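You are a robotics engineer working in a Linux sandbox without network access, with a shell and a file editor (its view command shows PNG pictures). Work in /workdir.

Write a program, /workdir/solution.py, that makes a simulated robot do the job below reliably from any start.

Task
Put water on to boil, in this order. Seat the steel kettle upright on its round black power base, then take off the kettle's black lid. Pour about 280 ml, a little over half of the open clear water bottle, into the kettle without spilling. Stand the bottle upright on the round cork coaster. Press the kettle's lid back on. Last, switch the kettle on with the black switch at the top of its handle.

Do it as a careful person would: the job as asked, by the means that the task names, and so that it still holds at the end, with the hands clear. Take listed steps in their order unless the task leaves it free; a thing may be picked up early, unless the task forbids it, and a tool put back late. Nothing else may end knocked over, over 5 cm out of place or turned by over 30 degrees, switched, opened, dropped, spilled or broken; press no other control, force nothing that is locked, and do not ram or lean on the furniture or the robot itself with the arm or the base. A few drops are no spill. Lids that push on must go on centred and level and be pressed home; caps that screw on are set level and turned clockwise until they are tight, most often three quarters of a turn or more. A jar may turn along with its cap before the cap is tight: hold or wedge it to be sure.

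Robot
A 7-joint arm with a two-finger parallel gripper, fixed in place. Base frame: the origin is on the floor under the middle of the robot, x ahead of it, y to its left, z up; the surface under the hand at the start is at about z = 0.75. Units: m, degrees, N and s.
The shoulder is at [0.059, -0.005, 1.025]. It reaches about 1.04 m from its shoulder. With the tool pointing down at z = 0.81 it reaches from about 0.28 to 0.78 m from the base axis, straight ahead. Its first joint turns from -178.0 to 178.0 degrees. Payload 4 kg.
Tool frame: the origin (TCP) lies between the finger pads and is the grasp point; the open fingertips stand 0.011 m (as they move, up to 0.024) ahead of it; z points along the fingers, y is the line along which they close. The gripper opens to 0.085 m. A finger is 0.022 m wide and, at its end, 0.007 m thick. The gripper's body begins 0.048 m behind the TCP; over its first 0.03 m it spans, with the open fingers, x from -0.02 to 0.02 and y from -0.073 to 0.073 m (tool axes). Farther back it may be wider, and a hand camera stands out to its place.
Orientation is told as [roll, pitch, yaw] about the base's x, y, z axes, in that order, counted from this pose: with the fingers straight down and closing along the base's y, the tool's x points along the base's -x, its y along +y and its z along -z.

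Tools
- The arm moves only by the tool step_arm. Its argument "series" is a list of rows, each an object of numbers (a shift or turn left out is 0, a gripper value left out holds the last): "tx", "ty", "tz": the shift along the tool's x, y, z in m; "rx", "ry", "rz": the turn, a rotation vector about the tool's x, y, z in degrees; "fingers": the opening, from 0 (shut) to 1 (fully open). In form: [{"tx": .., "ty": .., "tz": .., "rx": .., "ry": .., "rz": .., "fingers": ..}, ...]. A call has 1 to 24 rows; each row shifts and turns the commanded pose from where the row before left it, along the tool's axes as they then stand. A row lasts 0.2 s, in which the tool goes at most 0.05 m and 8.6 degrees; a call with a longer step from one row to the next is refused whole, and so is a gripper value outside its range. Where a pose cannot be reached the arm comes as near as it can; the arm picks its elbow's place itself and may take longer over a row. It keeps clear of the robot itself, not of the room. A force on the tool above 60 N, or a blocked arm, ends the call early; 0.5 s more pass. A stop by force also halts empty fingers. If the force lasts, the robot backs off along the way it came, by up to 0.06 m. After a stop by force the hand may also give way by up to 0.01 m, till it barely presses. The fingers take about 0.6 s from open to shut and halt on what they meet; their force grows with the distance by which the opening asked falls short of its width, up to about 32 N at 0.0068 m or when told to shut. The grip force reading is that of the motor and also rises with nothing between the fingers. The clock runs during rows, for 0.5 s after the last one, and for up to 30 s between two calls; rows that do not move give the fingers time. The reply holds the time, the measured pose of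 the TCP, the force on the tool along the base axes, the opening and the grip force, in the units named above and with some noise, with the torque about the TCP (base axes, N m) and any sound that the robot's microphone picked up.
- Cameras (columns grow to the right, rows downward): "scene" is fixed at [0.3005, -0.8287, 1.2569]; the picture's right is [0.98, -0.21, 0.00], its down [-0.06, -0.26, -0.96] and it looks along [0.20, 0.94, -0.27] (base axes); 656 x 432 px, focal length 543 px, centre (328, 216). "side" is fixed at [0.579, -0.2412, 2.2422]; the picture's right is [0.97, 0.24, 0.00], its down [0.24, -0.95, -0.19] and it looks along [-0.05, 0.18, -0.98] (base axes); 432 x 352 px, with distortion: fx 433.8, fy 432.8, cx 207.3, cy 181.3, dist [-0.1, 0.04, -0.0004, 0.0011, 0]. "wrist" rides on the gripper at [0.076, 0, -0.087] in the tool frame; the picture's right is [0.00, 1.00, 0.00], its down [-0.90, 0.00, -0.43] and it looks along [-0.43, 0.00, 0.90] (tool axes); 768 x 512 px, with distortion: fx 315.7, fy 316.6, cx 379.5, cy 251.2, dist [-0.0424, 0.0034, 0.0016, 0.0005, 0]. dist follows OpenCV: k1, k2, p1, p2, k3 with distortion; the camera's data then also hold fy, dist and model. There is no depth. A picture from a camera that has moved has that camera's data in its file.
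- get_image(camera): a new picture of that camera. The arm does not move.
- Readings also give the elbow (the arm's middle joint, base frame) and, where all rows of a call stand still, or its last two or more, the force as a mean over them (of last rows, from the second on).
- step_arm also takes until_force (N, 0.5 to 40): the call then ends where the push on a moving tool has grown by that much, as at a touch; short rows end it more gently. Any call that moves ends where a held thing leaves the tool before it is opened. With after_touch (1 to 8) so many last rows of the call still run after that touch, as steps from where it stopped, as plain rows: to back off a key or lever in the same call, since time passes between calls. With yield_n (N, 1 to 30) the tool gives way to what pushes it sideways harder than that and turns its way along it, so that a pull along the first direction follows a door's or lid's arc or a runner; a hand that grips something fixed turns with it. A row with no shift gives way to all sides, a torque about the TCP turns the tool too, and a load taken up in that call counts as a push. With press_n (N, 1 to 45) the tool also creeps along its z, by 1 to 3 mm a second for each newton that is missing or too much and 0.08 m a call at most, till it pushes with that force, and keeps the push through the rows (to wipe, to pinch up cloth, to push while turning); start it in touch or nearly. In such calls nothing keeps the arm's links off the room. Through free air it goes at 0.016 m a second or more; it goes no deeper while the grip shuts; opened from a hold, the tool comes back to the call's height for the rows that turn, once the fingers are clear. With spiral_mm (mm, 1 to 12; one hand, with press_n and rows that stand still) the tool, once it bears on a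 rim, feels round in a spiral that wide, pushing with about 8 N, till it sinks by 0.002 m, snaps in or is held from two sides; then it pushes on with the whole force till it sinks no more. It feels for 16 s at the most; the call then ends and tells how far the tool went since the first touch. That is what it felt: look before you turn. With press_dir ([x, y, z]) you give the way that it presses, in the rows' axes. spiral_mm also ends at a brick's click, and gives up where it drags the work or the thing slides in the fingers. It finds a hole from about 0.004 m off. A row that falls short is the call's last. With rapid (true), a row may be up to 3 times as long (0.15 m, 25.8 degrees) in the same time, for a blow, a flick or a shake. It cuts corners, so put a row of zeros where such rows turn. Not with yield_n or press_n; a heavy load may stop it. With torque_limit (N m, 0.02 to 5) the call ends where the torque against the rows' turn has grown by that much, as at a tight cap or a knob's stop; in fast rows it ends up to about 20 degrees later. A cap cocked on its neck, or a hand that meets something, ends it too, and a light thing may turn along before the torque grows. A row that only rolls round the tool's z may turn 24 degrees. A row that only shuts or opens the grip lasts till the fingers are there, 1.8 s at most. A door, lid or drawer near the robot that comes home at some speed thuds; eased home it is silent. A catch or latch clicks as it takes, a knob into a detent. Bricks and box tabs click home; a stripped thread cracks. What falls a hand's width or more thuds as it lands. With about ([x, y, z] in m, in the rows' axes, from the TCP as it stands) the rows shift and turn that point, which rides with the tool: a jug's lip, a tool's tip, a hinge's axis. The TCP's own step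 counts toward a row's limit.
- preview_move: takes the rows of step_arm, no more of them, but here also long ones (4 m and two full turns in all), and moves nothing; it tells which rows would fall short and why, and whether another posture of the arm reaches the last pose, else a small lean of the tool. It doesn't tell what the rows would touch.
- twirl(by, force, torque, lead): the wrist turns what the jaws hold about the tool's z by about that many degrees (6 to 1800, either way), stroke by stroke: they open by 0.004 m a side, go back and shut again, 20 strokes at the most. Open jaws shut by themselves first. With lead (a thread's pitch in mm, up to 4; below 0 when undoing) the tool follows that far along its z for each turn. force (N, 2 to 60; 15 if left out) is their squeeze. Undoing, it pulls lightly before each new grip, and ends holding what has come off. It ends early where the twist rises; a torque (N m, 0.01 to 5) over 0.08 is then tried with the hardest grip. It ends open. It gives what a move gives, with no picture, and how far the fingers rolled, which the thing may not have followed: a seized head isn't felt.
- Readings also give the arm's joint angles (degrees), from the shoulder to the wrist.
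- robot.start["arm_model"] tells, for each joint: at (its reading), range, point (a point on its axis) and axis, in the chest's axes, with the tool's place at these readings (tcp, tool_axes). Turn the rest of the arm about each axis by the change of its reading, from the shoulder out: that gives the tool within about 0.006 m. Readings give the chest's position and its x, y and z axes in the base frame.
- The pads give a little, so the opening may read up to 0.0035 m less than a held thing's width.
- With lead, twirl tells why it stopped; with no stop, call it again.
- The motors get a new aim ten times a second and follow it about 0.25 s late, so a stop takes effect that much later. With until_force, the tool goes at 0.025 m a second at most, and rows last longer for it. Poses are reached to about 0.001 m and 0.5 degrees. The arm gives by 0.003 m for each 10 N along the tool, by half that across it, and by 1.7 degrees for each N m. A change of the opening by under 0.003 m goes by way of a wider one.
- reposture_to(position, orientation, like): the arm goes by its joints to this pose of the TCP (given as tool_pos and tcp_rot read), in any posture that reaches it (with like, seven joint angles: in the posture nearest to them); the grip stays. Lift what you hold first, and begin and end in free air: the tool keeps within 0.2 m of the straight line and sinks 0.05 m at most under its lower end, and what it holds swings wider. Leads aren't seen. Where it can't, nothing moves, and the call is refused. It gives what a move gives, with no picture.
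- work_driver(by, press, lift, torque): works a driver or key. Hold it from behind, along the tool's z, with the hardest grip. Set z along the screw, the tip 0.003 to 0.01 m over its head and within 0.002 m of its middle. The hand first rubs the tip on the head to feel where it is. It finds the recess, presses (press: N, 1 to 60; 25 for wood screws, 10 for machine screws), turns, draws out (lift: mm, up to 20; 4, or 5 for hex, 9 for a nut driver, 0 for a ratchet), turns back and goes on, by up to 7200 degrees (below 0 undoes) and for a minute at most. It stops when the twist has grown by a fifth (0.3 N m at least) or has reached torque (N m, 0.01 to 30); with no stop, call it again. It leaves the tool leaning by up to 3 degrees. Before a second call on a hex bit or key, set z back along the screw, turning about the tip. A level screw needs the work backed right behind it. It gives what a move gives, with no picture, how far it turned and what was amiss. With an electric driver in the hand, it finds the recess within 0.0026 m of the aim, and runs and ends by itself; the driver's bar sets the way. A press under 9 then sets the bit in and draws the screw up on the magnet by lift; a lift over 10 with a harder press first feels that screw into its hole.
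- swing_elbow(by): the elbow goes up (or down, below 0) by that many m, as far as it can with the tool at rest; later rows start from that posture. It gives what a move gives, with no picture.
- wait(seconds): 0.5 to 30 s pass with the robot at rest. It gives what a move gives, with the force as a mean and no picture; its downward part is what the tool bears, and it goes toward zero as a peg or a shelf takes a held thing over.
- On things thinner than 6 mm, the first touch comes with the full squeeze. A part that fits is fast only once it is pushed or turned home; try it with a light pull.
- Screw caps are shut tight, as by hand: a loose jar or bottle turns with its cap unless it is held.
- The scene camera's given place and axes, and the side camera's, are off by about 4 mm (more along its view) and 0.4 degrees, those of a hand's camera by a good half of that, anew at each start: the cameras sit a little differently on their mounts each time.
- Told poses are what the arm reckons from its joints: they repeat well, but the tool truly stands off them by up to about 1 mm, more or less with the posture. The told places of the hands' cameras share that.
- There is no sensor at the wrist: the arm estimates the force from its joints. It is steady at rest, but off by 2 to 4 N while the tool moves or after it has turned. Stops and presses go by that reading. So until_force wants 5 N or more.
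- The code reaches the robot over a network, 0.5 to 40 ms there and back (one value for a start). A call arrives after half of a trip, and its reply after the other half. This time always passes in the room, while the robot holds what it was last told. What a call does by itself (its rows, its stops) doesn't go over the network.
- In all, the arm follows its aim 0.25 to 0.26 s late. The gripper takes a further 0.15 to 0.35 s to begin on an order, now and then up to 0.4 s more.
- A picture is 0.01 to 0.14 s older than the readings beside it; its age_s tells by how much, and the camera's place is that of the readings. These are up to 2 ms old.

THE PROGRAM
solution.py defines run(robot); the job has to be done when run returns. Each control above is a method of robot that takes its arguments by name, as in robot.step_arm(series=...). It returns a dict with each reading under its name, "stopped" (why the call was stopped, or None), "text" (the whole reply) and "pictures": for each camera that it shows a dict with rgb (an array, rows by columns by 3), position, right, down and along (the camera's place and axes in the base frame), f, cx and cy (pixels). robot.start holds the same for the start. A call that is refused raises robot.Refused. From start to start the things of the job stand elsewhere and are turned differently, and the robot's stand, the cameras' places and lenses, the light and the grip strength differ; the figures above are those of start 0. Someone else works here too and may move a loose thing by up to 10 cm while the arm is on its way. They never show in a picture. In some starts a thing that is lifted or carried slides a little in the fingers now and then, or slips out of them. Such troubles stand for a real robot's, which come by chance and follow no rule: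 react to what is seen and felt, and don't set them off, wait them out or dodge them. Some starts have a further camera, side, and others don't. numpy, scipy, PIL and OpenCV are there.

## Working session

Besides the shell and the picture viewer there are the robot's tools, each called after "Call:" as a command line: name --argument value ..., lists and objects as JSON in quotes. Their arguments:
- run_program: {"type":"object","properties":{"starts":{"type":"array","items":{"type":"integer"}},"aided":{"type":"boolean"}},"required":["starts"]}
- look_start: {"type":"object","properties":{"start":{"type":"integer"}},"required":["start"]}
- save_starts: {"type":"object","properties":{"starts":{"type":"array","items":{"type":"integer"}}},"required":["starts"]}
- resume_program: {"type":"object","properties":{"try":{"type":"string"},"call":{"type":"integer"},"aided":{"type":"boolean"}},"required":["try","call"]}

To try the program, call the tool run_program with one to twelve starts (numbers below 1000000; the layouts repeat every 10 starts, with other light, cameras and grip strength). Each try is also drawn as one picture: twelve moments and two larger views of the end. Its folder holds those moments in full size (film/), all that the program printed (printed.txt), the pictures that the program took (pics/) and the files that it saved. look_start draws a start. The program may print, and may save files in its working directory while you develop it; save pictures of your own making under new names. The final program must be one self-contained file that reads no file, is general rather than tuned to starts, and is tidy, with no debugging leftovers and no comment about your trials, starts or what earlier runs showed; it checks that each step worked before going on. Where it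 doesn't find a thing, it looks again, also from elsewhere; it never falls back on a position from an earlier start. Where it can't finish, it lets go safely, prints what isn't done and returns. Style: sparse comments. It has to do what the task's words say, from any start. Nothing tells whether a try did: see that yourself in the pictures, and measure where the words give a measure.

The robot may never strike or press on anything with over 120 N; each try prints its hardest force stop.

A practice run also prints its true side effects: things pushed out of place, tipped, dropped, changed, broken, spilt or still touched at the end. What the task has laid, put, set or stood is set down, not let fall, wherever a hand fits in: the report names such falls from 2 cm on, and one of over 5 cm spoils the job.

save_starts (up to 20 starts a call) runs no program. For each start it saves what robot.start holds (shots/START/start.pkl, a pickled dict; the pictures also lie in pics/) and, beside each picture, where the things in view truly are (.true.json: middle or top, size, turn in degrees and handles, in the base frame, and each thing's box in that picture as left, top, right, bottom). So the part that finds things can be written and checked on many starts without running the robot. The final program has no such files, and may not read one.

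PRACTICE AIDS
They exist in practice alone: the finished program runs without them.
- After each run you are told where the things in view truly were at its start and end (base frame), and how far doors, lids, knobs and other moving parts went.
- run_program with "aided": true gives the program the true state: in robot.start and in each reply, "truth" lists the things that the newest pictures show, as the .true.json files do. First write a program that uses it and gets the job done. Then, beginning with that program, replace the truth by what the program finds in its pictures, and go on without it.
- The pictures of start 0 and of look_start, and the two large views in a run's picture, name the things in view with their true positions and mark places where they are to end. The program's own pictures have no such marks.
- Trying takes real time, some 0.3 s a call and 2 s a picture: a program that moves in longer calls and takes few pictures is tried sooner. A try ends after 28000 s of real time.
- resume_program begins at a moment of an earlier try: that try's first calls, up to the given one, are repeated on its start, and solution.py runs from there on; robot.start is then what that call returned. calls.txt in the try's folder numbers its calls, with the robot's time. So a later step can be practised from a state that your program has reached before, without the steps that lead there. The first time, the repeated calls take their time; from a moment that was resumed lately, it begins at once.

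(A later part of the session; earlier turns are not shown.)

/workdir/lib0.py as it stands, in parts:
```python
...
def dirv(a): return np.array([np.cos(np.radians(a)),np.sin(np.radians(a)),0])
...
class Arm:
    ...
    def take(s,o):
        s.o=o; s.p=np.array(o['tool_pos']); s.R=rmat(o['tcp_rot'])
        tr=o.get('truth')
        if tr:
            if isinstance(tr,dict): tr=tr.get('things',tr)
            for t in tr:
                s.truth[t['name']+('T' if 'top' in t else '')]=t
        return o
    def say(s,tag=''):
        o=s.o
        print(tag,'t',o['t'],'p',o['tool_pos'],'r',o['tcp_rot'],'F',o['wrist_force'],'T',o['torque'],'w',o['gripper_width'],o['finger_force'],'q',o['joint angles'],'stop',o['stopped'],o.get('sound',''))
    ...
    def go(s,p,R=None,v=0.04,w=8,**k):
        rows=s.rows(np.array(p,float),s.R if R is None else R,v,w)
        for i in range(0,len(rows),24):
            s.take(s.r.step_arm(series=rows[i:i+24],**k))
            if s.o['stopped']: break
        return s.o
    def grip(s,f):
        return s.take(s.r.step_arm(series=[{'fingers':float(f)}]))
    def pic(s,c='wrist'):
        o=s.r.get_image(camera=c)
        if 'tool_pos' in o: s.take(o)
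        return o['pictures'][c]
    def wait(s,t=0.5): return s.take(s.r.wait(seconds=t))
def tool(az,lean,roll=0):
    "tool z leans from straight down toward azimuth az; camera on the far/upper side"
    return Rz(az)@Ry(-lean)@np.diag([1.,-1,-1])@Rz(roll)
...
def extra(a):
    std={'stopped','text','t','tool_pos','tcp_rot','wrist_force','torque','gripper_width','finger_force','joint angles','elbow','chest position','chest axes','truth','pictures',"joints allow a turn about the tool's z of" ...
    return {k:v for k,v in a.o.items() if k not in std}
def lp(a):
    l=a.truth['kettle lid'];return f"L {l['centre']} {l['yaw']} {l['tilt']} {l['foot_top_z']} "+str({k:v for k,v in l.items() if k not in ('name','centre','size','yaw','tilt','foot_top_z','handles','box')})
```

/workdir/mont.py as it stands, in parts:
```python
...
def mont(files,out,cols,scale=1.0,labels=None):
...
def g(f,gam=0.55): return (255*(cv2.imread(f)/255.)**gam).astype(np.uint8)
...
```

Call:
run_program --starts '[4]' --aided true

```text
start 4: the program ran to its end; ended at 76 s after 98 calls; force stops 0; side effects: kettle switch does not stay where it was left; picture: runs/007_start4/film.png
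truly, at the start (base frame, m): steel kettle middle [0.644, 0.242, 0.839], turned 85.0 degrees; kettle base top [0.668, -0.015, 0.763], turned -20.0 degrees; water bottle middle [0.649, -0.271, 0.854], turned 173.0 degrees; coaster top [0.298, -0.078, 0.756], turned -96.0 degrees; kettle switch middle [0.65, 0.308, 0.93], turned to 0.0 degrees (shut 0.0, open 14.0); mug middle [0.515, -0.3, 0.797], turned -125.0 degrees; bottle cap middle [0.59, -0.16, 0.757], turned -90.0 degrees; coaster middle [0.298, -0.078, 0.753], turned -96.0 degrees
truly, at the end (base frame, m): steel kettle middle [0.654, 0.005, 0.852], turned 122.0 degrees; water bottle middle [0.649, -0.271, 0.854], turned 173.0 degrees; coaster top [0.298, -0.078, 0.756], turned -96.0 degrees; kettle switch middle [0.619, 0.061, 0.939], turned to 14.0 degrees (shut 0.0, open 14.0); kettle lid middle [0.668, -0.016, 0.925], turned 122.0 degrees; kettle base middle [0.668, -0.015, 0.761], turned 57.0 degrees; bottle cap middle [0.59, -0.16, 0.757], turned -90.0 degrees; kettle cord middle [0.856, 0.02, 0.76]; coaster middle [0.298, -0.078, 0.753], turned -96.0 degrees; mug middle [0.515, -0.3, 0.797], turned -125.0 degrees; socket lead middle [0.975, -0.127, 0.865]
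truly, parts that move: kettle switch turns from 0 (shut) to 14 (open) degrees: 0 at the start, 0 to 14 on the way, 14 at the end
  0.7629] [-0.00e+00 -1.00e-01   -0.0 [-0.5, -0.3, 0.3] {}
  sw 0 0.9679 K [ 0.6682 -0.0154  0.7627] [-0.00e+00  1.00e-01   1.4 [-0.3, -1.3, 1.6] {}
  sw -0.002 0.9647 K [ 0.6692 -0.017   0.7621] [ -0.    0.8 122. ] ba 14.0 [0.1, -1.0, 1.0] {'heard': 'click'}
  sw -0.004 0.9629 K [ 0.6692 -0.017   0.7621] [ -0.    0.8 122. ] ba 14.0 [-0.7, -0.9, 1.2] {}
  sw -0.006 0.9631 K [ 0.6692 -0.017   0.7621] [ -0.    0.8 122. ] ba 14.0 [-1.3, 0.9, 2.6] {}
  sw -0.008 0.9629 K [ 0.6692 -0.017   0.7621] [ -0.    0.8 122. ] ba 14.0 [-1.7, 1.5, 8.8] {}
  sw -0.01 0.9625 K [ 0.6684 -0.017   0.7619] [1.000e-01 6.000e-01 1 14.0 [-1.6, 2.5, 15.4] {}
  sw 0.02 0.977 K [ 0.6681 -0.0179  0.762 ] [1.00e-01 7.00e-01 1.2 14.0 [-0.3, -0.8, -1.1] {}
{'name': 'kettle switch', 'centre': [0.619, 0.061, 0.939], 'handles': [[0.614, 0.069, 0.938]], 'moves': 'turns', 'axis': [-0.85, -0.53, 0.0], 'pivot': [0.627, 0.049, 0.942], 'now': 14.0, 'shut_open': [0.0, 14.0]} L [0.668, -0.016, 0.925] 122.0 0 [0.899, 0.951] {}
```

```bash
cd /workdir; grep . runs/007*/printed.txt
```

```text
ik [ 20.1  -2.7  -0.5 109.6  17.8  41.2 -30.7]
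jump t 6.6 p [0.5, 0.0998, 1.1001] r [-0.1, 35.1, 179.9] F [0.4, 0.4, 3.2] T [-0.19, 0.51, 0.13] w 0.0853 0.0 q [13.0, -2.6, -7.2, 109.5, 17.2, 41.0, -30.1] stop None 
grip K [0.649  0.2146 0.7497] [-0.1 -0.3 81. ] base [0.668, -0.015, 0.763]
lift K [0.6496 0.2173 0.7866] [-0.  -1.2 81.4] base [0.668, -0.015, 0.763]
over K [ 0.6687 -0.0149  0.7834] [ -0.7  -0.  121.6] base [0.668, -0.015, 0.763]
down K [ 0.6672 -0.0155  0.7631] [-1.000e-01  1.000e-01  1.215e+02] base [0.668, -0.015, 0.763] [-0.2, -1.0, -1.8] stopped in row 14: the force on the tool changed by as much as was asked; the commanded pose now lies on the row's line, as far along as the tool got {'stopped in row 14': "the force on the tool changed by as much as was asked; the commanded pose now lies on the row's line, as far along as the tool got"}
rel K [ 0.6669 -0.0152  0.7627] [  0.   -0.2 121.4] base [0.668, -0.015, 0.763] L [0.668, -0.016, 0.925] 122.0 0 [0.899, 0.951] {}
grip L [0.668, -0.016, 0.925] 122.0 0 [0.899, 0.951] {} {'mean force': [-0.62, 0.37, -0.4]}
  up 0.001 0.949 K [ 0.6677 -0.0152  0.7628 L [0.668, -0.015, 0.925] 122.0 0 [0.899, 0.951] {} [0.3, 0.8, -2.5] {}
  up 0.002 0.9519 K [ 0.6669 -0.0152  0.7627 L [0.668, -0.015, 0.928] 122.0 1 [0.902, 0.955] {} [-0.8, 0.3, -2.0] {'heard': 'pop'}
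  up 0.003 0.9516 K [ 0.6669 -0.0152  0.7627 L [0.667, -0.016, 0.928] 121.0 1 [0.901, 0.954] {} [-0.1, 0.5, -1.0] {}
  up 0.004 0.9537 K [ 0.6669 -0.0152  0.7627 L [0.668, -0.016, 0.93] 122.0 0 [0.904, 0.956] {} [-1.0, 0.8, -0.5] {}
  up 0.006 0.9546 K [ 0.6669 -0.0152  0.7627 L [0.667, -0.015, 0.931] 121.0 1 [0.904, 0.957] {} [-0.9, 0.6, -0.2] {}
  up 0.008 0.957 K [ 0.6669 -0.0152  0.7627 L [0.667, -0.016, 0.933] 122.0 1 [0.906, 0.959] {} [-0.2, -0.2, -0.9] {}
  up 0.012 0.9612 K [ 0.6669 -0.0152  0.7627 L [0.668, -0.016, 0.937] 122.0 0 [0.911, 0.963] {} [-0.5, -0.7, -1.1] {}
  up 0.02 0.969 K [ 0.6669 -0.0152  0.7627 L [0.667, -0.015, 0.945] 121.0 0 [0.918, 0.971] {} [-0.4, 0.0, -0.9] {}
  up 0.04 0.9896 K [ 0.6669 -0.0152  0.7627 L [0.668, -0.015, 0.966] 122.0 0 [0.939, 0.992] {} [-0.2, -0.5, -0.3] {}
  dn 0.012 0.9603 K [ 0.6669 -0.0152  0.7627 L [0.668, -0.016, 0.936] 122.0 0 [0.91, 0.962] {} [0.0, -0.4, -0.8] {}
  dn 0.006 0.9556 K [ 0.6669 -0.0152  0.7627 L [0.667, -0.015, 0.931] 122.0 0 [0.906, 0.957] {} [0.2, -0.4, -1.0] {}
  dn 0.004 0.9526 K [ 0.6669 -0.0152  0.7627 L [0.667, -0.015, 0.929] 122.0 1 [0.902, 0.955] {} [-0.1, -0.4, -1.2] {}
  dn 0.002 0.9512 K [ 0.6669 -0.0152  0.7627 L [0.668, -0.016, 0.927] 121.0 1 [0.901, 0.954] {} [-0.3, -0.9, -0.6] {}
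  dn 0.001 0.9505 K [ 0.6669 -0.0152  0.7627 L [0.668, -0.015, 0.926] 122.0 0 [0.9, 0.952] {} [-0.4, -1.5, -0.1] {}
  dn 0 0.9505 K [ 0.6669 -0.0152  0.7627 L [0.668, -0.015, 0.926] 122.0 0 [0.9, 0.953] {} [-0.1, -1.2, 1.8] {}
  dn -0.001 0.9502 K [ 0.6669 -0.0152  0.7627 L [0.668, -0.015, 0.926] 121.0 0 [0.9, 0.952] {} [-1.1, -1.0, 5.5] {}
  dn -0.002 0.9489 K [ 0.6668 -0.0151  0.7626 L [0.668, -0.016, 0.925] 121.0 0 [0.899, 0.951] {} [-2.0, -1.2, 7.8] {'heard': 'snap'}
  dn -0.003 0.9489 K [ 0.6669 -0.0152  0.7627 L [0.668, -0.016, 0.925] 122.0 0 [0.899, 0.951] {} [-1.0, -0.9, 12.3] {}
  dn -0.004 0.9487 K [ 0.6679 -0.015   0.7628 L [0.668, -0.016, 0.925] 122.0 0 [0.899, 0.951] {} [-1.6, -0.3, 16.8] {}
  dn -0.006 0.9478 K [ 0.6679 -0.015   0.7628 L [0.668, -0.016, 0.925] 122.0 0 [0.899, 0.951] {} [-3.0, -1.0, 23.1] {}
  dn -0.008 0.9416 K [ 0.6679 -0.015   0.7628 L [0.668, -0.016, 0.925] 122.0 0 [0.899, 0.951] {} [-2.0, -1.4, 23.6] {}
  dn -0.01 0.9405 K [ 0.6679 -0.015   0.7628 L [0.668, -0.016, 0.925] 122.0 0 [0.899, 0.951] {} [-2.1, -2.6, 26.2] {}
rel K [ 0.668  -0.0151  0.7629] [-0.00e+00 -1.00e-01  1.22e+02] base [0.668, -0.015, 0.763] L [0.668, -0.016, 0.925] 122.0 0 [0.899, 0.951] {}
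  sw 0.008 0.9752 K [ 0.668  -0.0151  0.7629] [-0.00e+00 -1.00e-01   -0.0 [-1.2, -1.0, 1.1] {}
  sw 0.004 0.9711 K [ 0.668  -0.0151  0.7629] [-0.00e+00 -1.00e-01   -0.0 [-0.5, -1.1, 0.4] {}
  sw 0.002 0.9693 K [ 0.668  -0.0151  0.7629] [-0.00e+00 -1.00e-01   -0.0 [-0.5, -0.3, 0.3] {}
  sw 0 0.9679 K [ 0.6682 -0.0154  0.7627] [-0.00e+00  1.00e-01   1.4 [-0.3, -1.3, 1.6] {}
  sw -0.002 0.9647 K [ 0.6692 -0.017   0.7621] [ -0.    0.8 122. ] ba 14.0 [0.1, -1.0, 1.0] {'heard': 'click'}
  sw -0.004 0.9629 K [ 0.6692 -0.017   0.7621] [ -0.    0.8 122. ] ba 14.0 [-0.7, -0.9, 1.2] {}
  sw -0.006 0.9631 K [ 0.6692 -0.017   0.7621] [ -0.    0.8 122. ] ba 14.0 [-1.3, 0.9, 2.6] {}
  sw -0.008 0.9629 K [ 0.6692 -0.017   0.7621] [ -0.    0.8 122. ] ba 14.0 [-1.7, 1.5, 8.8] {}
  sw -0.01 0.9625 K [ 0.6684 -0.017   0.7619] [1.000e-01 6.000e-01 1 14.0 [-1.6, 2.5, 15.4] {}
  sw 0.02 0.977 K [ 0.6681 -0.0179  0.762 ] [1.00e-01 7.00e-01 1.2 14.0 [-0.3, -0.8, -1.1] {}
{'name': 'kettle switch', 'centre': [0.619, 0.061, 0.939], 'handles': [[0.614, 0.069, 0.938]], 'moves': 'turns', 'axis': [-0.85, -0.53, 0.0], 'pivot': [0.627, 0.049, 0.942], 'now': 14.0, 'shut_open': [0.0, 14.0]} L [0.668, -0.016, 0.925] 122.0 0 [0.899, 0.951] {}
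```

```bash
cd /workdir; sed -n 40,48p runs/007*/calls.txt | tr '\n' ';'; cat lib0.py > solution.py; cat >> solution.py <<'E'
def weigh(a,n=2,d=0.015):
    p=a.p.copy();R=a.R.copy();out=[]
    for i in range(n):
        for s in (1,-1):
            rows=a.rows(p+s*d*Z,R,v=0.008)+a.rows(p,R,v=0.005,p0=p+s*d*Z,Ra=R)
            a.take(a.r.step_arm(series=rows));a.wait(4);out.append(a.o['mean force']);
    print('weigh',out,a.o['torque'],np.mean(out,0).round(2))
def run(robot):
    a=Arm(robot);a.pic('side');a.say()
    a.go(a.p+Z*0.04,v=0.02)
    R=a.R.copy()
    a.go([0.55,0.2,a.p[2]],R,v=0.03);a.go([0.55,0.2,0.815],R,v=0.03)
    a.go([0.55,0.2,0.79],R,v=0.002,until_force=6);a.say();a.grip(0.5);a.go(a.p+Z*0.08);a.pic();print(lp(a))
    a.go([0.5,0.1,1.08])
    b=np.array(a.truth['water bottle']['centre']);b[2]=0.75
    az=-50;lam=65
    R=tool(az,lam);p=b+Z*0.11-0.003*dirv(az)
    a.go(p-0.1*dirv(az)+Z*0.15,R);a.grip(1);a.say()
    a.go(p-0.1*dirv(az)+Z*0.04,R);a.pic();pw=a.p.copy()
    weigh(a,3);print(a.o['text'])
    a.go(p-0.06*dirv(az),R);a.go(p,R,v=0.012);a.say();a.pic();a.grip(0);a.say();a.pic()
    a.go(p+Z*0.04,R,v=0.01);a.go(pw,R,v=0.02);a.pic();print(a.truth['water bottle']);weigh(a,3)
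    a.go(pw+Z*0.1,R,v=0.02)
    print('\n'*1500)
E
```

```text
40 41.0 s step_arm;41 41.0 s get_image;42 42.7 s step_arm;43 42.7 s get_image;44 44.9 s step_arm;45 44.9 s get_image;46 45.8 s step_arm;47 45.8 s get_image;48 46.5 s step_arm;
```

Call:
resume_program --try "007_start4" --call 44 --aided true

```text
start 4: the program ran to its end; ended at 145 s after 46 calls; force stops 0; side effects: water bottle is still touched; picture: runs/008_start4/film.png
truly, at the start (base frame, m): steel kettle middle [0.644, 0.242, 0.839], turned 85.0 degrees; kettle base top [0.668, -0.015, 0.763], turned -20.0 degrees; water bottle middle [0.649, -0.271, 0.854], turned 173.0 degrees; coaster top [0.298, -0.078, 0.756], turned -96.0 degrees; kettle switch middle [0.65, 0.308, 0.93], turned to 0.0 degrees (shut 0.0, open 14.0); mug middle [0.515, -0.3, 0.797], turned -125.0 degrees; bottle cap middle [0.59, -0.16, 0.757], turned -90.0 degrees; coaster middle [0.298, -0.078, 0.753], turned -96.0 degrees
truly, at the end (base frame, m): steel kettle middle [0.654, 0.006, 0.852], turned 122.0 degrees; water bottle middle [0.585, -0.195, 0.994], turned 172.0 degrees; coaster top [0.298, -0.078, 0.756], turned -96.0 degrees; kettle switch middle [0.62, 0.062, 0.943], turned to -0.0 degrees (shut 0.0, open 14.0); mug middle [0.515, -0.3, 0.797], turned -125.0 degrees; bottle cap middle [0.59, -0.16, 0.757], turned -90.0 degrees; kettle base middle [0.668, -0.015, 0.761], turned 57.0 degrees; tea bag middle [0.525, -0.465, 0.761]; saucer middle [0.525, -0.465, 0.76], turned -90.0 degrees; coaster middle [0.298, -0.078, 0.753], turned -96.0 degrees; socket lead middle [0.975, -0.127, 0.865]; kettle cord middle [0.856, 0.02, 0.76]; sundries drawer middle [0.397, -0.352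, 0.638], slid to 0.0 (shut 0.0, open 0.31)
truly, parts that move: kettle switch turns from 0 (shut) to 14 (open) degrees: 0 at the start, 0 to 0 on the way, -0 at the end; sundries drawer slides from 0 (shut) to 310 (open) mm: 0 at the start, 0 to 0 on the way, 0 at the end
rist_force: [0.0, -0.4, -0.8]
mean force: [0.04, -0.63, -0.75]
torque: [0.1, -0.03, -0.09]
gripper_width: 0.0853
finger_force: 0.0
joint angles: [-12.2, 44.9, -22.3, 125.5, 119.7, 72.0, -160.4]
elbow: [0.3481, -0.0678, 1.3242]
chest position: [0.0001, 0.0, 1.0247]
chest axes: [[1.0, 0.0, 0.0], [0.0, 1.0, 0.0], [0.0, 0.0, 1.0]]
 t 101.2 p [0.6473, -0.2688, 0.8603] r [0.3, 64.8, 130.6] F [0.2, 0.5, -0.4] T [-0.03, 0.05, -0.09] w 0.0853 0.0 q [-20.2, 52.2, -17.8, 113.3, 130.9, 63.4, -156.5] stop None 
 t 102.8 p [0.6471, -0.2685, 0.8608] r [0.2, 65.0, 130.6] F [0.2, 0.0, 2.3] T [-0.01, 0.04, -0.04] w 0.0559 26.7 q [-20.2, 52.2, -17.8, 113.4, 131.1, 63.6, -156.6] stop None 
{'name': 'water bottle', 'centre': [0.586, -0.195, 0.894], 'size': [0.061, 0.058, 0.209], 'yaw': 172.0, 'tilt': 0, 'foot_top_z': [0.789, 0.998]}
weigh [[0.41, -0.25, -4.05], [0.22, -0.25, -4.91], [1.25, -0.6, -5.2], [0.28, -0.27, -5.01], [0.3, 0.28, -5.16], [0.88, 0.14, -5.22]] [-0.02, 0.21, -0.27] [ 0.56 -0.16 -4.92]
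```

```bash
cd /workdir; grep . runs/008*/printed.txt; tail -2 runs/008*/calls.txt; python3 -c "
from mont import *
fs=sorted(glob.glob('runs/008*/pics/*wrist.png'))[-5:]
mont([g(fs[i],0.7) for i in (0,1,2,4)],'v/a.png',2,0.9)
"
```

```text
 t 44.9 p [0.6684, -0.0165, 0.9602] r [-0.3, 14.9, 122.1] F [0.0, -0.4, -0.8] T [-0.22, 0.01, -0.04] w 0.0265 26.9 q [-18.3, 48.9, -52.5, 66.4, 52.4, 80.3, -89.5] stop None 
 t 52.9 p [0.5498, 0.1995, 0.7997] r [-0.3, 14.9, 122.1] F [0.9, 0.4, -0.2] T [-0.17, 0.15, 0.04] w 0.0265 26.6 q [5.5, 54.8, -45.7, 88.9, 58.8, 64.6, -130.1] stop stopped in row 12: the force on the tool changed by as much as was asked; the commanded pose now lies on the row's line, as far along as the tool got 
L [0.549, 0.2, 0.776] 122.0 0 [0.75, 0.802] {}
 t 60.3 p [0.5826, -0.1914, 1.0091] r [0.6, 64.7, 130.5] F [0.8, 0.0, 0.0] T [0.01, 0.13, -0.12] w 0.0853 0.2 q [-15.1, 27.3, -25.0, 122.2, 107.4, 60.6, -141.1] stop None 
weigh [[0.71, -0.26, 0.1], [0.39, 0.31, -0.17], [0.69, -0.86, 0.38], [1.18, -0.89, 0.37], [1.61, 0.75, -0.56], [0.04, -0.63, -0.75]] [0.1, -0.03, -0.09] [ 0.77 -0.26 -0.11]
t: 98.7
tool_pos: [0.5834, -0.1927, 0.8997]
tcp_rot: [0.1, 65.2, 129.5]
wrist_force: [0.0, -0.4, -0.8]
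mean force: [0.04, -0.63, -0.75]
torque: [0.1, -0.03, -0.09]
gripper_width: 0.0853
finger_force: 0.0
joint angles: [-12.2, 44.9, -22.3, 125.5, 119.7, 72.0, -160.4]
elbow: [0.3481, -0.0678, 1.3242]
chest position: [0.0001, 0.0, 1.0247]
chest axes: [[1.0, 0.0, 0.0], [0.0, 1.0, 0.0], [0.0, 0.0, 1.0]]
 t 101.2 p [0.6473, -0.2688, 0.8603] r [0.3, 64.8, 130.6] F [0.2, 0.5, -0.4] T [-0.03, 0.05, -0.09] w 0.0853 0.0 q [-20.2, 52.2, -17.8, 113.3, 130.9, 63.4, -156.5] stop None 
 t 102.8 p [0.6471, -0.2685, 0.8608] r [0.2, 65.0, 130.6] F [0.2, 0.0, 2.3] T [-0.01, 0.04, -0.04] w 0.0559 26.7 q [-20.2, 52.2, -17.8, 113.4, 131.1, 63.6, -156.6] stop None 
{'name': 'water bottle', 'centre': [0.586, -0.195, 0.894], 'size': [0.061, 0.058, 0.209], 'yaw': 172.0, 'tilt': 0, 'foot_top_z': [0.789, 0.998]}
weigh [[0.41, -0.25, -4.05], [0.22, -0.25, -4.91], [1.25, -0.6, -5.2], [0.28, -0.27, -5.01], [0.3, 0.28, -5.16], [0.88, 0.14, -5.22]] [-0.02, 0.21, -0.27] [ 0.56 -0.16 -4.92]
89 143.0 s wait
90 144.7 s step_arm
```

View /workdir/v/a.png

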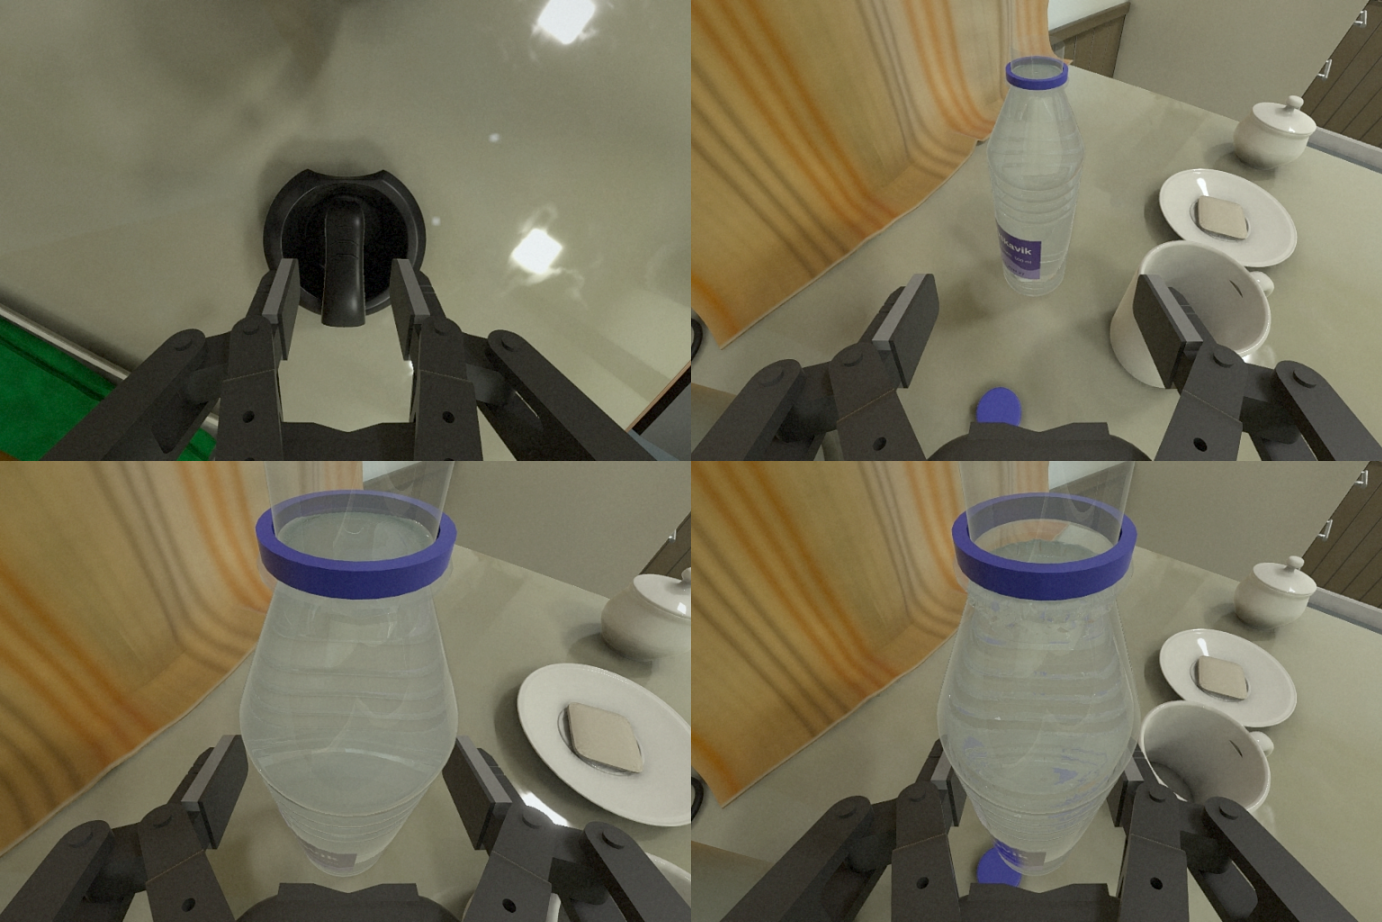

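```bash
cd /workdir; cat >> lib0.py <<'E'
def follow(a,poses,**k):
    rows=[];p0,Ra=a.p,a.R
    for p,R in poses:
        rows+=a.rows(p,R,p0=p0,Ra=Ra);p0,Ra=p,R
    for i in range(0,len(rows),24): a.take(a.r.step_arm(series=rows[i:i+24],**k))
def pour_pose(k,az,lam,th,hg=0.11):
    d=dirv(az+90);T=Rot.from_rotvec(-dirv(az)*th,degrees=True).as_matrix()
    zs=np.linspace(0,0.209,80);rs=np.interp(zs,[0,0.15,0.19,0.209],[.031,.031,.016,.016])
    lip=T@(0.013*d+0.209*Z);P=(rs[:,None]*d+zs[:,None]*Z)@T.T-lip
    s=np.interp(th,[0,30],[-0.10,-0.022])
    x=P@d+s;gap=np.maximum(0,-0.06-x);m=0.015
    h=max(0.02,np.max(np.where(gap<m,np.sqrt(np.maximum(0,m*m-gap**2))-P[:,2],0)))
    if th<30:h=max(h,0.11)
    L=k+Z*0.16+s*d+h*Z
    return L-lip+T@(hg*Z-0.003*dirv(az)),T@tool(az,lam)
E
cat lib0.py > solution.py; cat >> solution.py <<'E'
def run(robot):
    a=Arm(robot);a.say();k=np.array([0.668,-0.015,0.763]);az=-40
    a.go(*pour_pose(k,az,65,0),v=0.02,w=3);a.say()
    follow(a,[pour_pose(k,az,65,t) for t in range(0,31,3)]);a.say()
    last=30
    for th in [40,50,60,65,70,75,78,81,84]:
        follow(a,[pour_pose(k,az,65,th)]);F=[a.o['wrist_force'][2]];ex=extra(a)
        a.pic()
        for i in range(8): a.wait(1.5);F.append(a.o['mean force'][2])
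        print(th,np.degrees(np.arcsin(a.R[2,1])).round(1),F,ex,extra(a),a.truth['water bottle'],a.truth['steel kettle'] if th==84 else '')
    a.pic();a.pic('scene')
    follow(a,[pour_pose(k,az,65,t) for t in range(84,-1,-4)]);a.say();a.pic();a.pic('scene')
    print('\n'*1500)
E
```

```text
(no output)
```

Call:
resume_program --try "008_start4" --call 90 --aided true

```text
start 4: the program ran to its end; ended at 309 s after 97 calls; force stops 1, the hardest at 63 N; side effects: water bottle broken; water bottle is still touched; picture: runs/009_start4/film.png
truly, at the start (base frame, m): steel kettle middle [0.644, 0.242, 0.839], turned 85.0 degrees; kettle base top [0.668, -0.015, 0.763], turned -20.0 degrees; water bottle middle [0.649, -0.271, 0.854], turned 173.0 degrees; coaster top [0.298, -0.078, 0.756], turned -96.0 degrees; kettle switch middle [0.65, 0.308, 0.93], turned to 0.0 degrees (shut 0.0, open 14.0); mug middle [0.515, -0.3, 0.797], turned -125.0 degrees; bottle cap middle [0.59, -0.16, 0.757], turned -90.0 degrees; coaster middle [0.298, -0.078, 0.753], turned -96.0 degrees
truly, at the end (base frame, m): steel kettle middle [0.652, 0.016, 0.852], turned 128.0 degrees; water bottle middle [0.595, -0.101, 0.926], turned 176.0 degrees; coaster top [0.298, -0.078, 0.756], turned -96.0 degrees; kettle switch middle [0.611, 0.068, 0.943], turned to -0.0 degrees (shut 0.0, open 14.0); bottle cap middle [0.59, -0.16, 0.757], turned -90.0 degrees; kettle base middle [0.673, -0.011, 0.761], turned 54.0 degrees; mug middle [0.515, -0.3, 0.797], turned -125.0 degrees; kettle cord middle [0.859, 0.021, 0.76]; kettle lid middle [0.549, 0.2, 0.776], turned 122.0 degrees; coaster middle [0.298, -0.078, 0.753], turned -96.0 degrees; socket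 lead middle [0.975, -0.127, 0.865]; tea bag middle [0.525, -0.465, 0.761]; saucer middle [0.525, -0.465, 0.76], turned -90.0 degrees; sundries drawer middle [0.397, -0.352, 0.638], slid to 0.0 (shut 0.0, open 0.31)
truly, parts that move: kettle switch turns from 0 (shut) to 14 (open) degrees: 0 at the start, 0 to 0 on the way, -0 at the end; sundries drawer slides from 0 (shut) to 310 (open) mm: 0 at the start, 0 to 0 on the way, 0 at the end
3.82, -3.74, -3.8, -3.65, -3.54, -3.26] {'stops so far': '1, the hardest at 63 N'} {'mean force': [0.22, -0.62, -3.26], 'stops so far': '1, the hardest at 63 N'} {'name': 'water bottle', 'centre': [0.585, -0.113, 0.953], 'size': [0.061, 0.058, 0.209], 'yaw': 147.0, 'tilt': 81, 'foot_top_z': [0.896, 1.01]} 
84 83.9 [-4.0, -3.45, -3.31, -3.3, -3.31, -3.37, -3.5, -3.73, -3.81] {'stops so far': '1, the hardest at 63 N'} {'mean force': [1.12, -0.91, -3.81], 'stops so far': '1, the hardest at 63 N'} {'name': 'water bottle', 'centre': [0.585, -0.113, 0.955], 'size': [0.061, 0.058, 0.209], 'yaw': 145.0, 'tilt': 84, 'foot_top_z': [0.903, 1.007]} {'name': 'steel kettle', 'centre': [0.651, 0.016, 0.852], 'size': [0.168, 0.113, 0.179], 'yaw': 129.0, 'tilt': 0, 'foot_top_z': [0.763, 0.941], 'handles': [[0.606, 0.073, 0.868]]}
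 t 308.8 p [0.5928, -0.0994, 0.9343] r [0.7, 64.8, 140.7] F [0.2, 0.1, -2.5] T [0.13, 0.13, -0.08] w 0.0499 26.9 q [-5.0, 38.7, -26.1, 128.1, 117.1, 70.4, -156.0] stop None
```

```bash
cd /workdir; grep . runs/009*/printed.txt | sed "s/'name': 'water bottle', //; s/'size': \[0.061, 0.058, 0.209\], //"; tail -2 runs/009*/calls.txt; python3 -c "
from mont import *
fs=sorted(glob.glob('runs/009*/pics/*.png'))[-13:]
mont([g(fs[i],0.7) for i in (2,5,8,9,10,11)],'v/a.png',3,0.8)
"
```

```text
 t 144.7 p [0.5835, -0.1922, 1.0001] r [0.5, 65.3, 130.6] F [1.5, 0.0, -5.7] T [-0.11, 0.12, -0.15] w 0.0549 23.6 q [-14.7, 28.9, -24.5, 123.1, 109.7, 61.9, -143.9] stop None 
 t 147.2 p [0.5928, -0.0996, 0.9352] r [-0.1, 65.1, 139.6] F [0.2, -0.6, -5.5] T [-0.02, 0.17, 0.08] w 0.0549 23.2 q [-5.3, 39.0, -26.8, 128.1, 117.0, 71.2, -156.3] stop None 
 t 149.9 p [0.6121, -0.0763, 0.9751] r [53.3, 51.5, -173.0] F [0.6, -0.6, -4.2] T [0.02, 0.21, -0.06] w 0.0549 24.0 q [5.5, 39.4, -23.6, 112.8, 96.9, 77.4, -113.8] stop None 
40 38.1 [10.8, 10.63, 10.84, 11.07, 11.01, 11.28, 11.94, 12.45, 11.62] {} {'mean force': [0.9, 0.55, 11.62]} {'centre': [0.606, -0.09, 0.956], 'yaw': 170.0, 'tilt': 38, 'foot_top_z': [0.849, 1.064]} 
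50 48.3 [47.5, 46.03, 46.21, 45.3, 45.12, 44.91, 44.6, 44.07, 43.83] {} {'mean force': [-9.19, -0.09, 43.83]} {'centre': [0.594, -0.102, 0.959], 'yaw': 167.0, 'tilt': 49, 'foot_top_z': [0.858, 1.059]} 
60 59.7 [-4.9, -4.71, -4.29, -4.3, -4.52, -4.59, -4.69, -4.78, -4.87] {'stops so far': '1, the hardest at 63 N', 'stopped in row 2': 'the force on the tool passed its limit at 63 N (the readings are from after the stop); the commanded pose is now the measured one'} {'mean force': [-0.02, -0.52, -4.87], 'stops so far': '1, the hardest at 63 N'} {'centre': [0.585, -0.111, 0.961], 'yaw': 160.0, 'tilt': 60, 'foot_top_z': [0.873, 1.049]} 
65 65.2 [-3.9, -3.59, -3.77, -4.02, -4.08, -4.23, -4.09, -4.11, -4.24] {'stops so far': '1, the hardest at 63 N'} {'mean force': [1.03, -0.39, -4.24], 'stops so far': '1, the hardest at 63 N'} {'centre': [0.588, -0.11, 0.942], 'yaw': 157.0, 'tilt': 65, 'foot_top_z': [0.861, 1.023]} 
70 70.0 [-4.7, -4.77, -4.63, -4.53, -4.81, -4.73, -4.7, -4.87, -5.06] {'stops so far': '1, the hardest at 63 N'} {'mean force': [0.7, -1.51, -5.06], 'stops so far': '1, the hardest at 63 N'} {'centre': [0.587, -0.111, 0.945], 'yaw': 154.0, 'tilt': 70, 'foot_top_z': [0.871, 1.02]} 
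75 75.0 [-4.2, -3.69, -3.78, -4.04, -3.88, -3.71, -3.91, -3.95, -3.62] {'stops so far': '1, the hardest at 63 N'} {'mean force': [1.37, -1.68, -3.62], 'stops so far': '1, the hardest at 63 N'} {'centre': [0.587, -0.112, 0.948], 'yaw': 151.0, 'tilt': 75, 'foot_top_z': [0.881, 1.015]} 
78 77.9 [-4.6, -4.13, -3.78, -4.12, -4.22, -4.33, -4.57, -4.46, -4.57] {'stops so far': '1, the hardest at 63 N'} {'mean force': [1.04, -1.06, -4.57], 'stops so far': '1, the hardest at 63 N'} {'centre': [0.585, -0.114, 0.951], 'yaw': 149.0, 'tilt': 78, 'foot_top_z': [0.889, 1.013]} 
81 81.0 [-3.1, -3.65, -3.89, -3.82, -3.74, -3.8, -3.65, -3.54, -3.26] {'stops so far': '1, the hardest at 63 N'} {'mean force': [0.22, -0.62, -3.26], 'stops so far': '1, the hardest at 63 N'} {'centre': [0.585, -0.113, 0.953], 'yaw': 147.0, 'tilt': 81, 'foot_top_z': [0.896, 1.01]} 
84 83.9 [-4.0, -3.45, -3.31, -3.3, -3.31, -3.37, -3.5, -3.73, -3.81] {'stops so far': '1, the hardest at 63 N'} {'mean force': [1.12, -0.91, -3.81], 'stops so far': '1, the hardest at 63 N'} {'centre': [0.585, -0.113, 0.955], 'yaw': 145.0, 'tilt': 84, 'foot_top_z': [0.903, 1.007]} {'name': 'steel kettle', 'centre': [0.651, 0.016, 0.852], 'size': [0.168, 0.113, 0.179], 'yaw': 129.0, 'tilt': 0, 'foot_top_z': [0.763, 0.941], 'handles': [[0.606, 0.073, 0.868]]}
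 t 308.8 p [0.5928, -0.0994, 0.9343] r [0.7, 64.8, 140.7] F [0.2, 0.1, -2.5] T [0.13, 0.13, -0.08] w 0.0499 26.9 q [-5.0, 38.7, -26.1, 128.1, 117.1, 70.4, -156.0] stop None 
186 308.8 s get_image
187 308.8 s get_image
```

View /workdir/v/a.png

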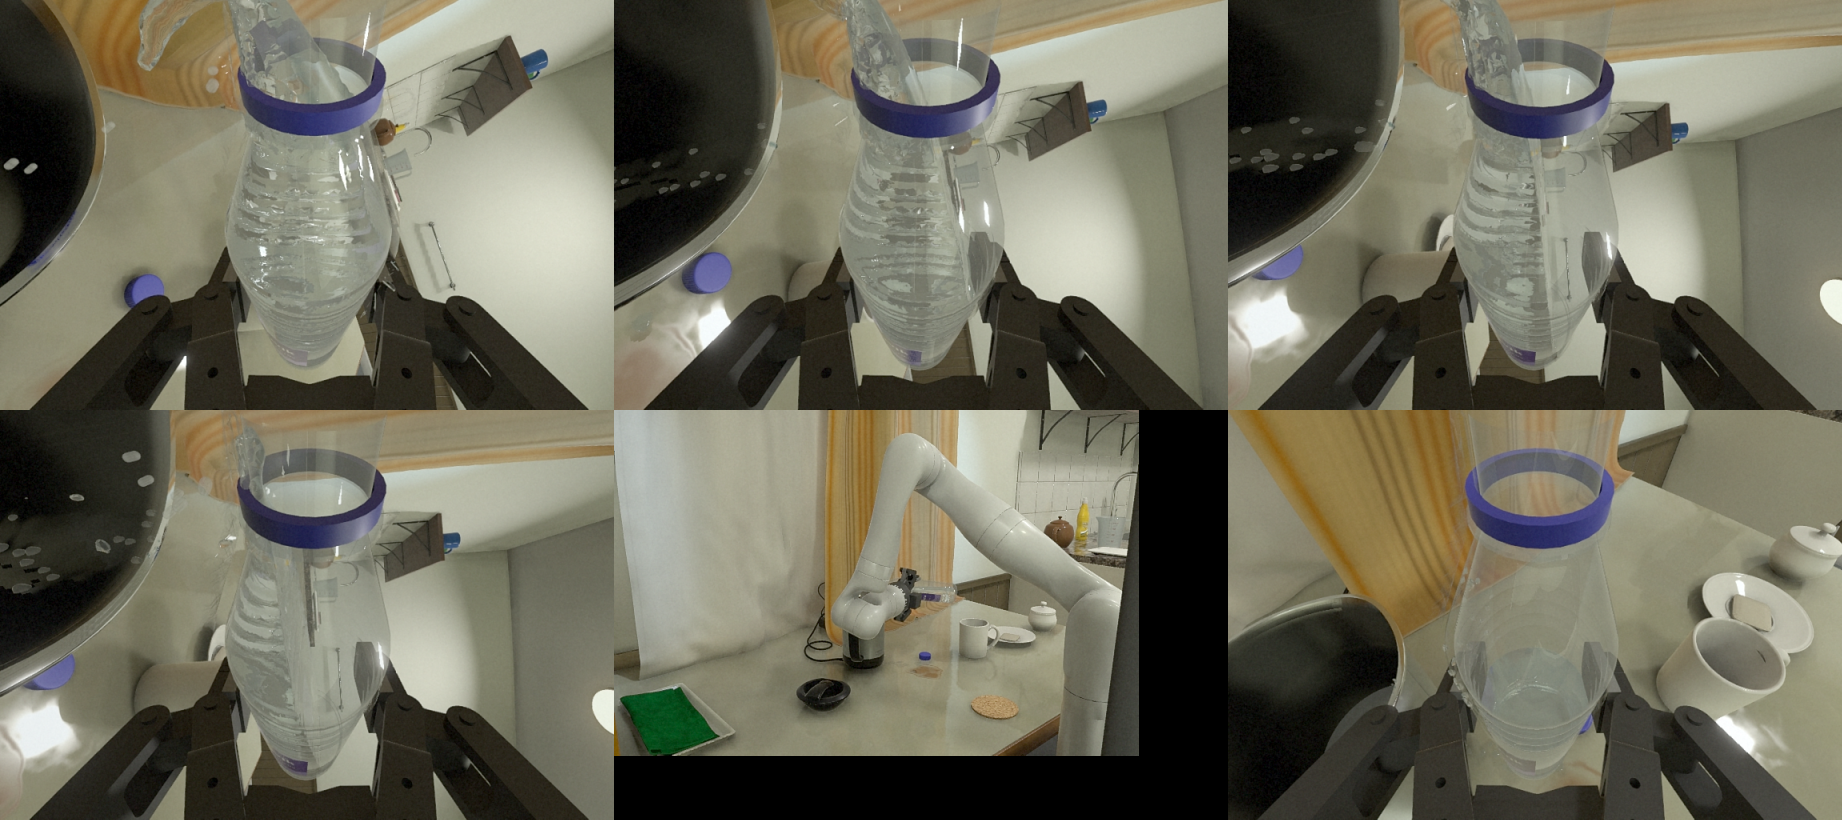

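```bash
cd /workdir; cat lib0.py > solution.py; cat >> solution.py <<'E'
def long(a,n=12):
    F=[a.wait(30)['mean force'][2] for i in range(n)];print(F,np.mean(F))
def run(robot):
    a=Arm(robot) if 'tool_pos' in robot.start else None
    t0=time.time()
    p=a.p.copy();R=a.R.copy();p1=np.array([0.66,-0.2,0.93])
    a.go(p1,R,v=0.02);long(a);print(time.time()-t0)
    a.go([0.66,-0.2,0.85],R,v=0.003,until_force=6);a.say();a.grip(1)
    a.go(a.p-0.1*dirv(-40),R,v=0.02);a.pic();print(a.truth['water bottle'])
    a.go(a.p-Z*0.04,tool(-40,75),v=0.02);a.pic();a.say()
    a.go(p1-0.1*dirv(-40),R);long(a)
    a.go(a.p+Z*0.12)
    a.go([0.675,-0.01,1.0],tool(0,35));a.pic()
    a.go([0.64,-0.01,0.98],tool(0,40));a.pic()
    print('\n'*1500)
E
```

```text
(no output)
```

Call:
resume_program --try "009_start4" --call 185 --aided true

```text
start 4: the program ran to its end; ended at 1059 s after 37 calls; force stops 1, the hardest at 63 N; side effects: water bottle broken; picture: runs/010_start4/film.png
truly, at the start (base frame, m): steel kettle middle [0.644, 0.242, 0.839], turned 85.0 degrees; kettle base top [0.668, -0.015, 0.763], turned -20.0 degrees; water bottle middle [0.649, -0.271, 0.854], turned 173.0 degrees; coaster top [0.298, -0.078, 0.756], turned -96.0 degrees; kettle switch middle [0.65, 0.308, 0.93], turned to 0.0 degrees (shut 0.0, open 14.0); mug middle [0.515, -0.3, 0.797], turned -125.0 degrees; bottle cap middle [0.59, -0.16, 0.757], turned -90.0 degrees; coaster middle [0.298, -0.078, 0.753], turned -96.0 degrees
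truly, at the end (base frame, m): steel kettle middle [0.652, 0.016, 0.852], turned 128.0 degrees; kettle base top [0.673, -0.011, 0.763], turned -23.0 degrees; water bottle middle [0.661, -0.203, 0.854], turned 176.0 degrees; coaster top [0.298, -0.078, 0.756], turned -96.0 degrees; kettle switch middle [0.611, 0.068, 0.943], turned to -0.0 degrees (shut 0.0, open 14.0); kettle base middle [0.673, -0.011, 0.761], turned 54.0 degrees; bottle cap middle [0.59, -0.16, 0.757], turned -90.0 degrees; kettle lid middle [0.549, 0.2, 0.776], turned 122.0 degrees; kettle cord middle [0.859, 0.021, 0.76]; mug middle [0.515, -0.3, 0.797], turned -125.0 degrees; socket lead middle [0.975, -0.127, 0.865]; coaster middle [0.298, -0.078, 0.753], turned -96.0 degrees
truly, parts that move: kettle switch turns from 0 (shut) to 14 (open) degrees: 0 at the start, 0 to 0 on the way, -0 at the end; sundries drawer slides from 0 (shut) to 310 (open) mm: 0 at the start, 0 to 0 on the way, 0 at the end
[-2.48, -2.87, -2.45, -2.0, -2.41, -2.73, -1.88, -2.27, -2.24, -2.19, -2.61, -2.87] -2.4166666666666674
364.57168197631836
 t 682.7 p [0.6596, -0.2008, 0.8628] r [0.4, 65.1, 140.4] F [0.1, -0.4, 0.0] T [0.06, 0.15, 0.2] w 0.0499 26.8 q [-17.8, 51.8, -20.8, 117.9, 137.0, 66.0, -157.7] stop stopped in row 24: the force on the tool changed by as much as was asked; the commanded pose now lies on the row's line, as far along as the tool got 
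{'name': 'water bottle', 'centre': [0.661, -0.203, 0.854], 'size': [0.061, 0.058, 0.209], 'yaw': 176.0, 'tilt': 0, 'foot_top_z': [0.75, 0.959]}
 t 686.9 p [0.5822, -0.136, 0.8237] r [-0.1, 75.0, 139.9] F [0.0, -0.4, -0.6] T [-0.14, 0.04, 0.16] w 0.0853 0.1 q [-8.0, 68.6, -23.7, 129.9, 135.5, 102.0, -175.3] stop None 
[0.32, -0.25, -0.62, -1.02, -0.67, -0.53, -0.2, -0.33, -0.81, 0.72, 0.28, 0.39] -0.22666666666666668
```

```bash
cd /workdir; grep . runs/010*/printed.txt; python3 -c "
from mont import *
fs=sorted(glob.glob('runs/010*/pics/*.png'))[-4:];print(fs)
mont([g(fs[i],0.7) for i in (0,1,2,3)],'v/a.png',2,1)
"
```

```text
[-2.48, -2.87, -2.45, -2.0, -2.41, -2.73, -1.88, -2.27, -2.24, -2.19, -2.61, -2.87] -2.4166666666666674
364.57168197631836
 t 682.7 p [0.6596, -0.2008, 0.8628] r [0.4, 65.1, 140.4] F [0.1, -0.4, 0.0] T [0.06, 0.15, 0.2] w 0.0499 26.8 q [-17.8, 51.8, -20.8, 117.9, 137.0, 66.0, -157.7] stop stopped in row 24: the force on the tool changed by as much as was asked; the commanded pose now lies on the row's line, as far along as the tool got 
{'name': 'water bottle', 'centre': [0.661, -0.203, 0.854], 'size': [0.061, 0.058, 0.209], 'yaw': 176.0, 'tilt': 0, 'foot_top_z': [0.75, 0.959]}
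 t 686.9 p [0.5822, -0.136, 0.8237] r [-0.1, 75.0, 139.9] F [0.0, -0.4, -0.6] T [-0.14, 0.04, 0.16] w 0.0853 0.1 q [-8.0, 68.6, -23.7, 129.9, 135.5, 102.0, -175.3] stop None 
[0.32, -0.25, -0.62, -1.02, -0.67, -0.53, -0.2, -0.33, -0.81, 0.72, 0.28, 0.39] -0.22666666666666668
['runs/010_start4/pics/254_wrist.png', 'runs/010_start4/pics/256_wrist.png', 'runs/010_start4/pics/278_wrist.png', 'runs/010_start4/pics/280_wrist.png']
```

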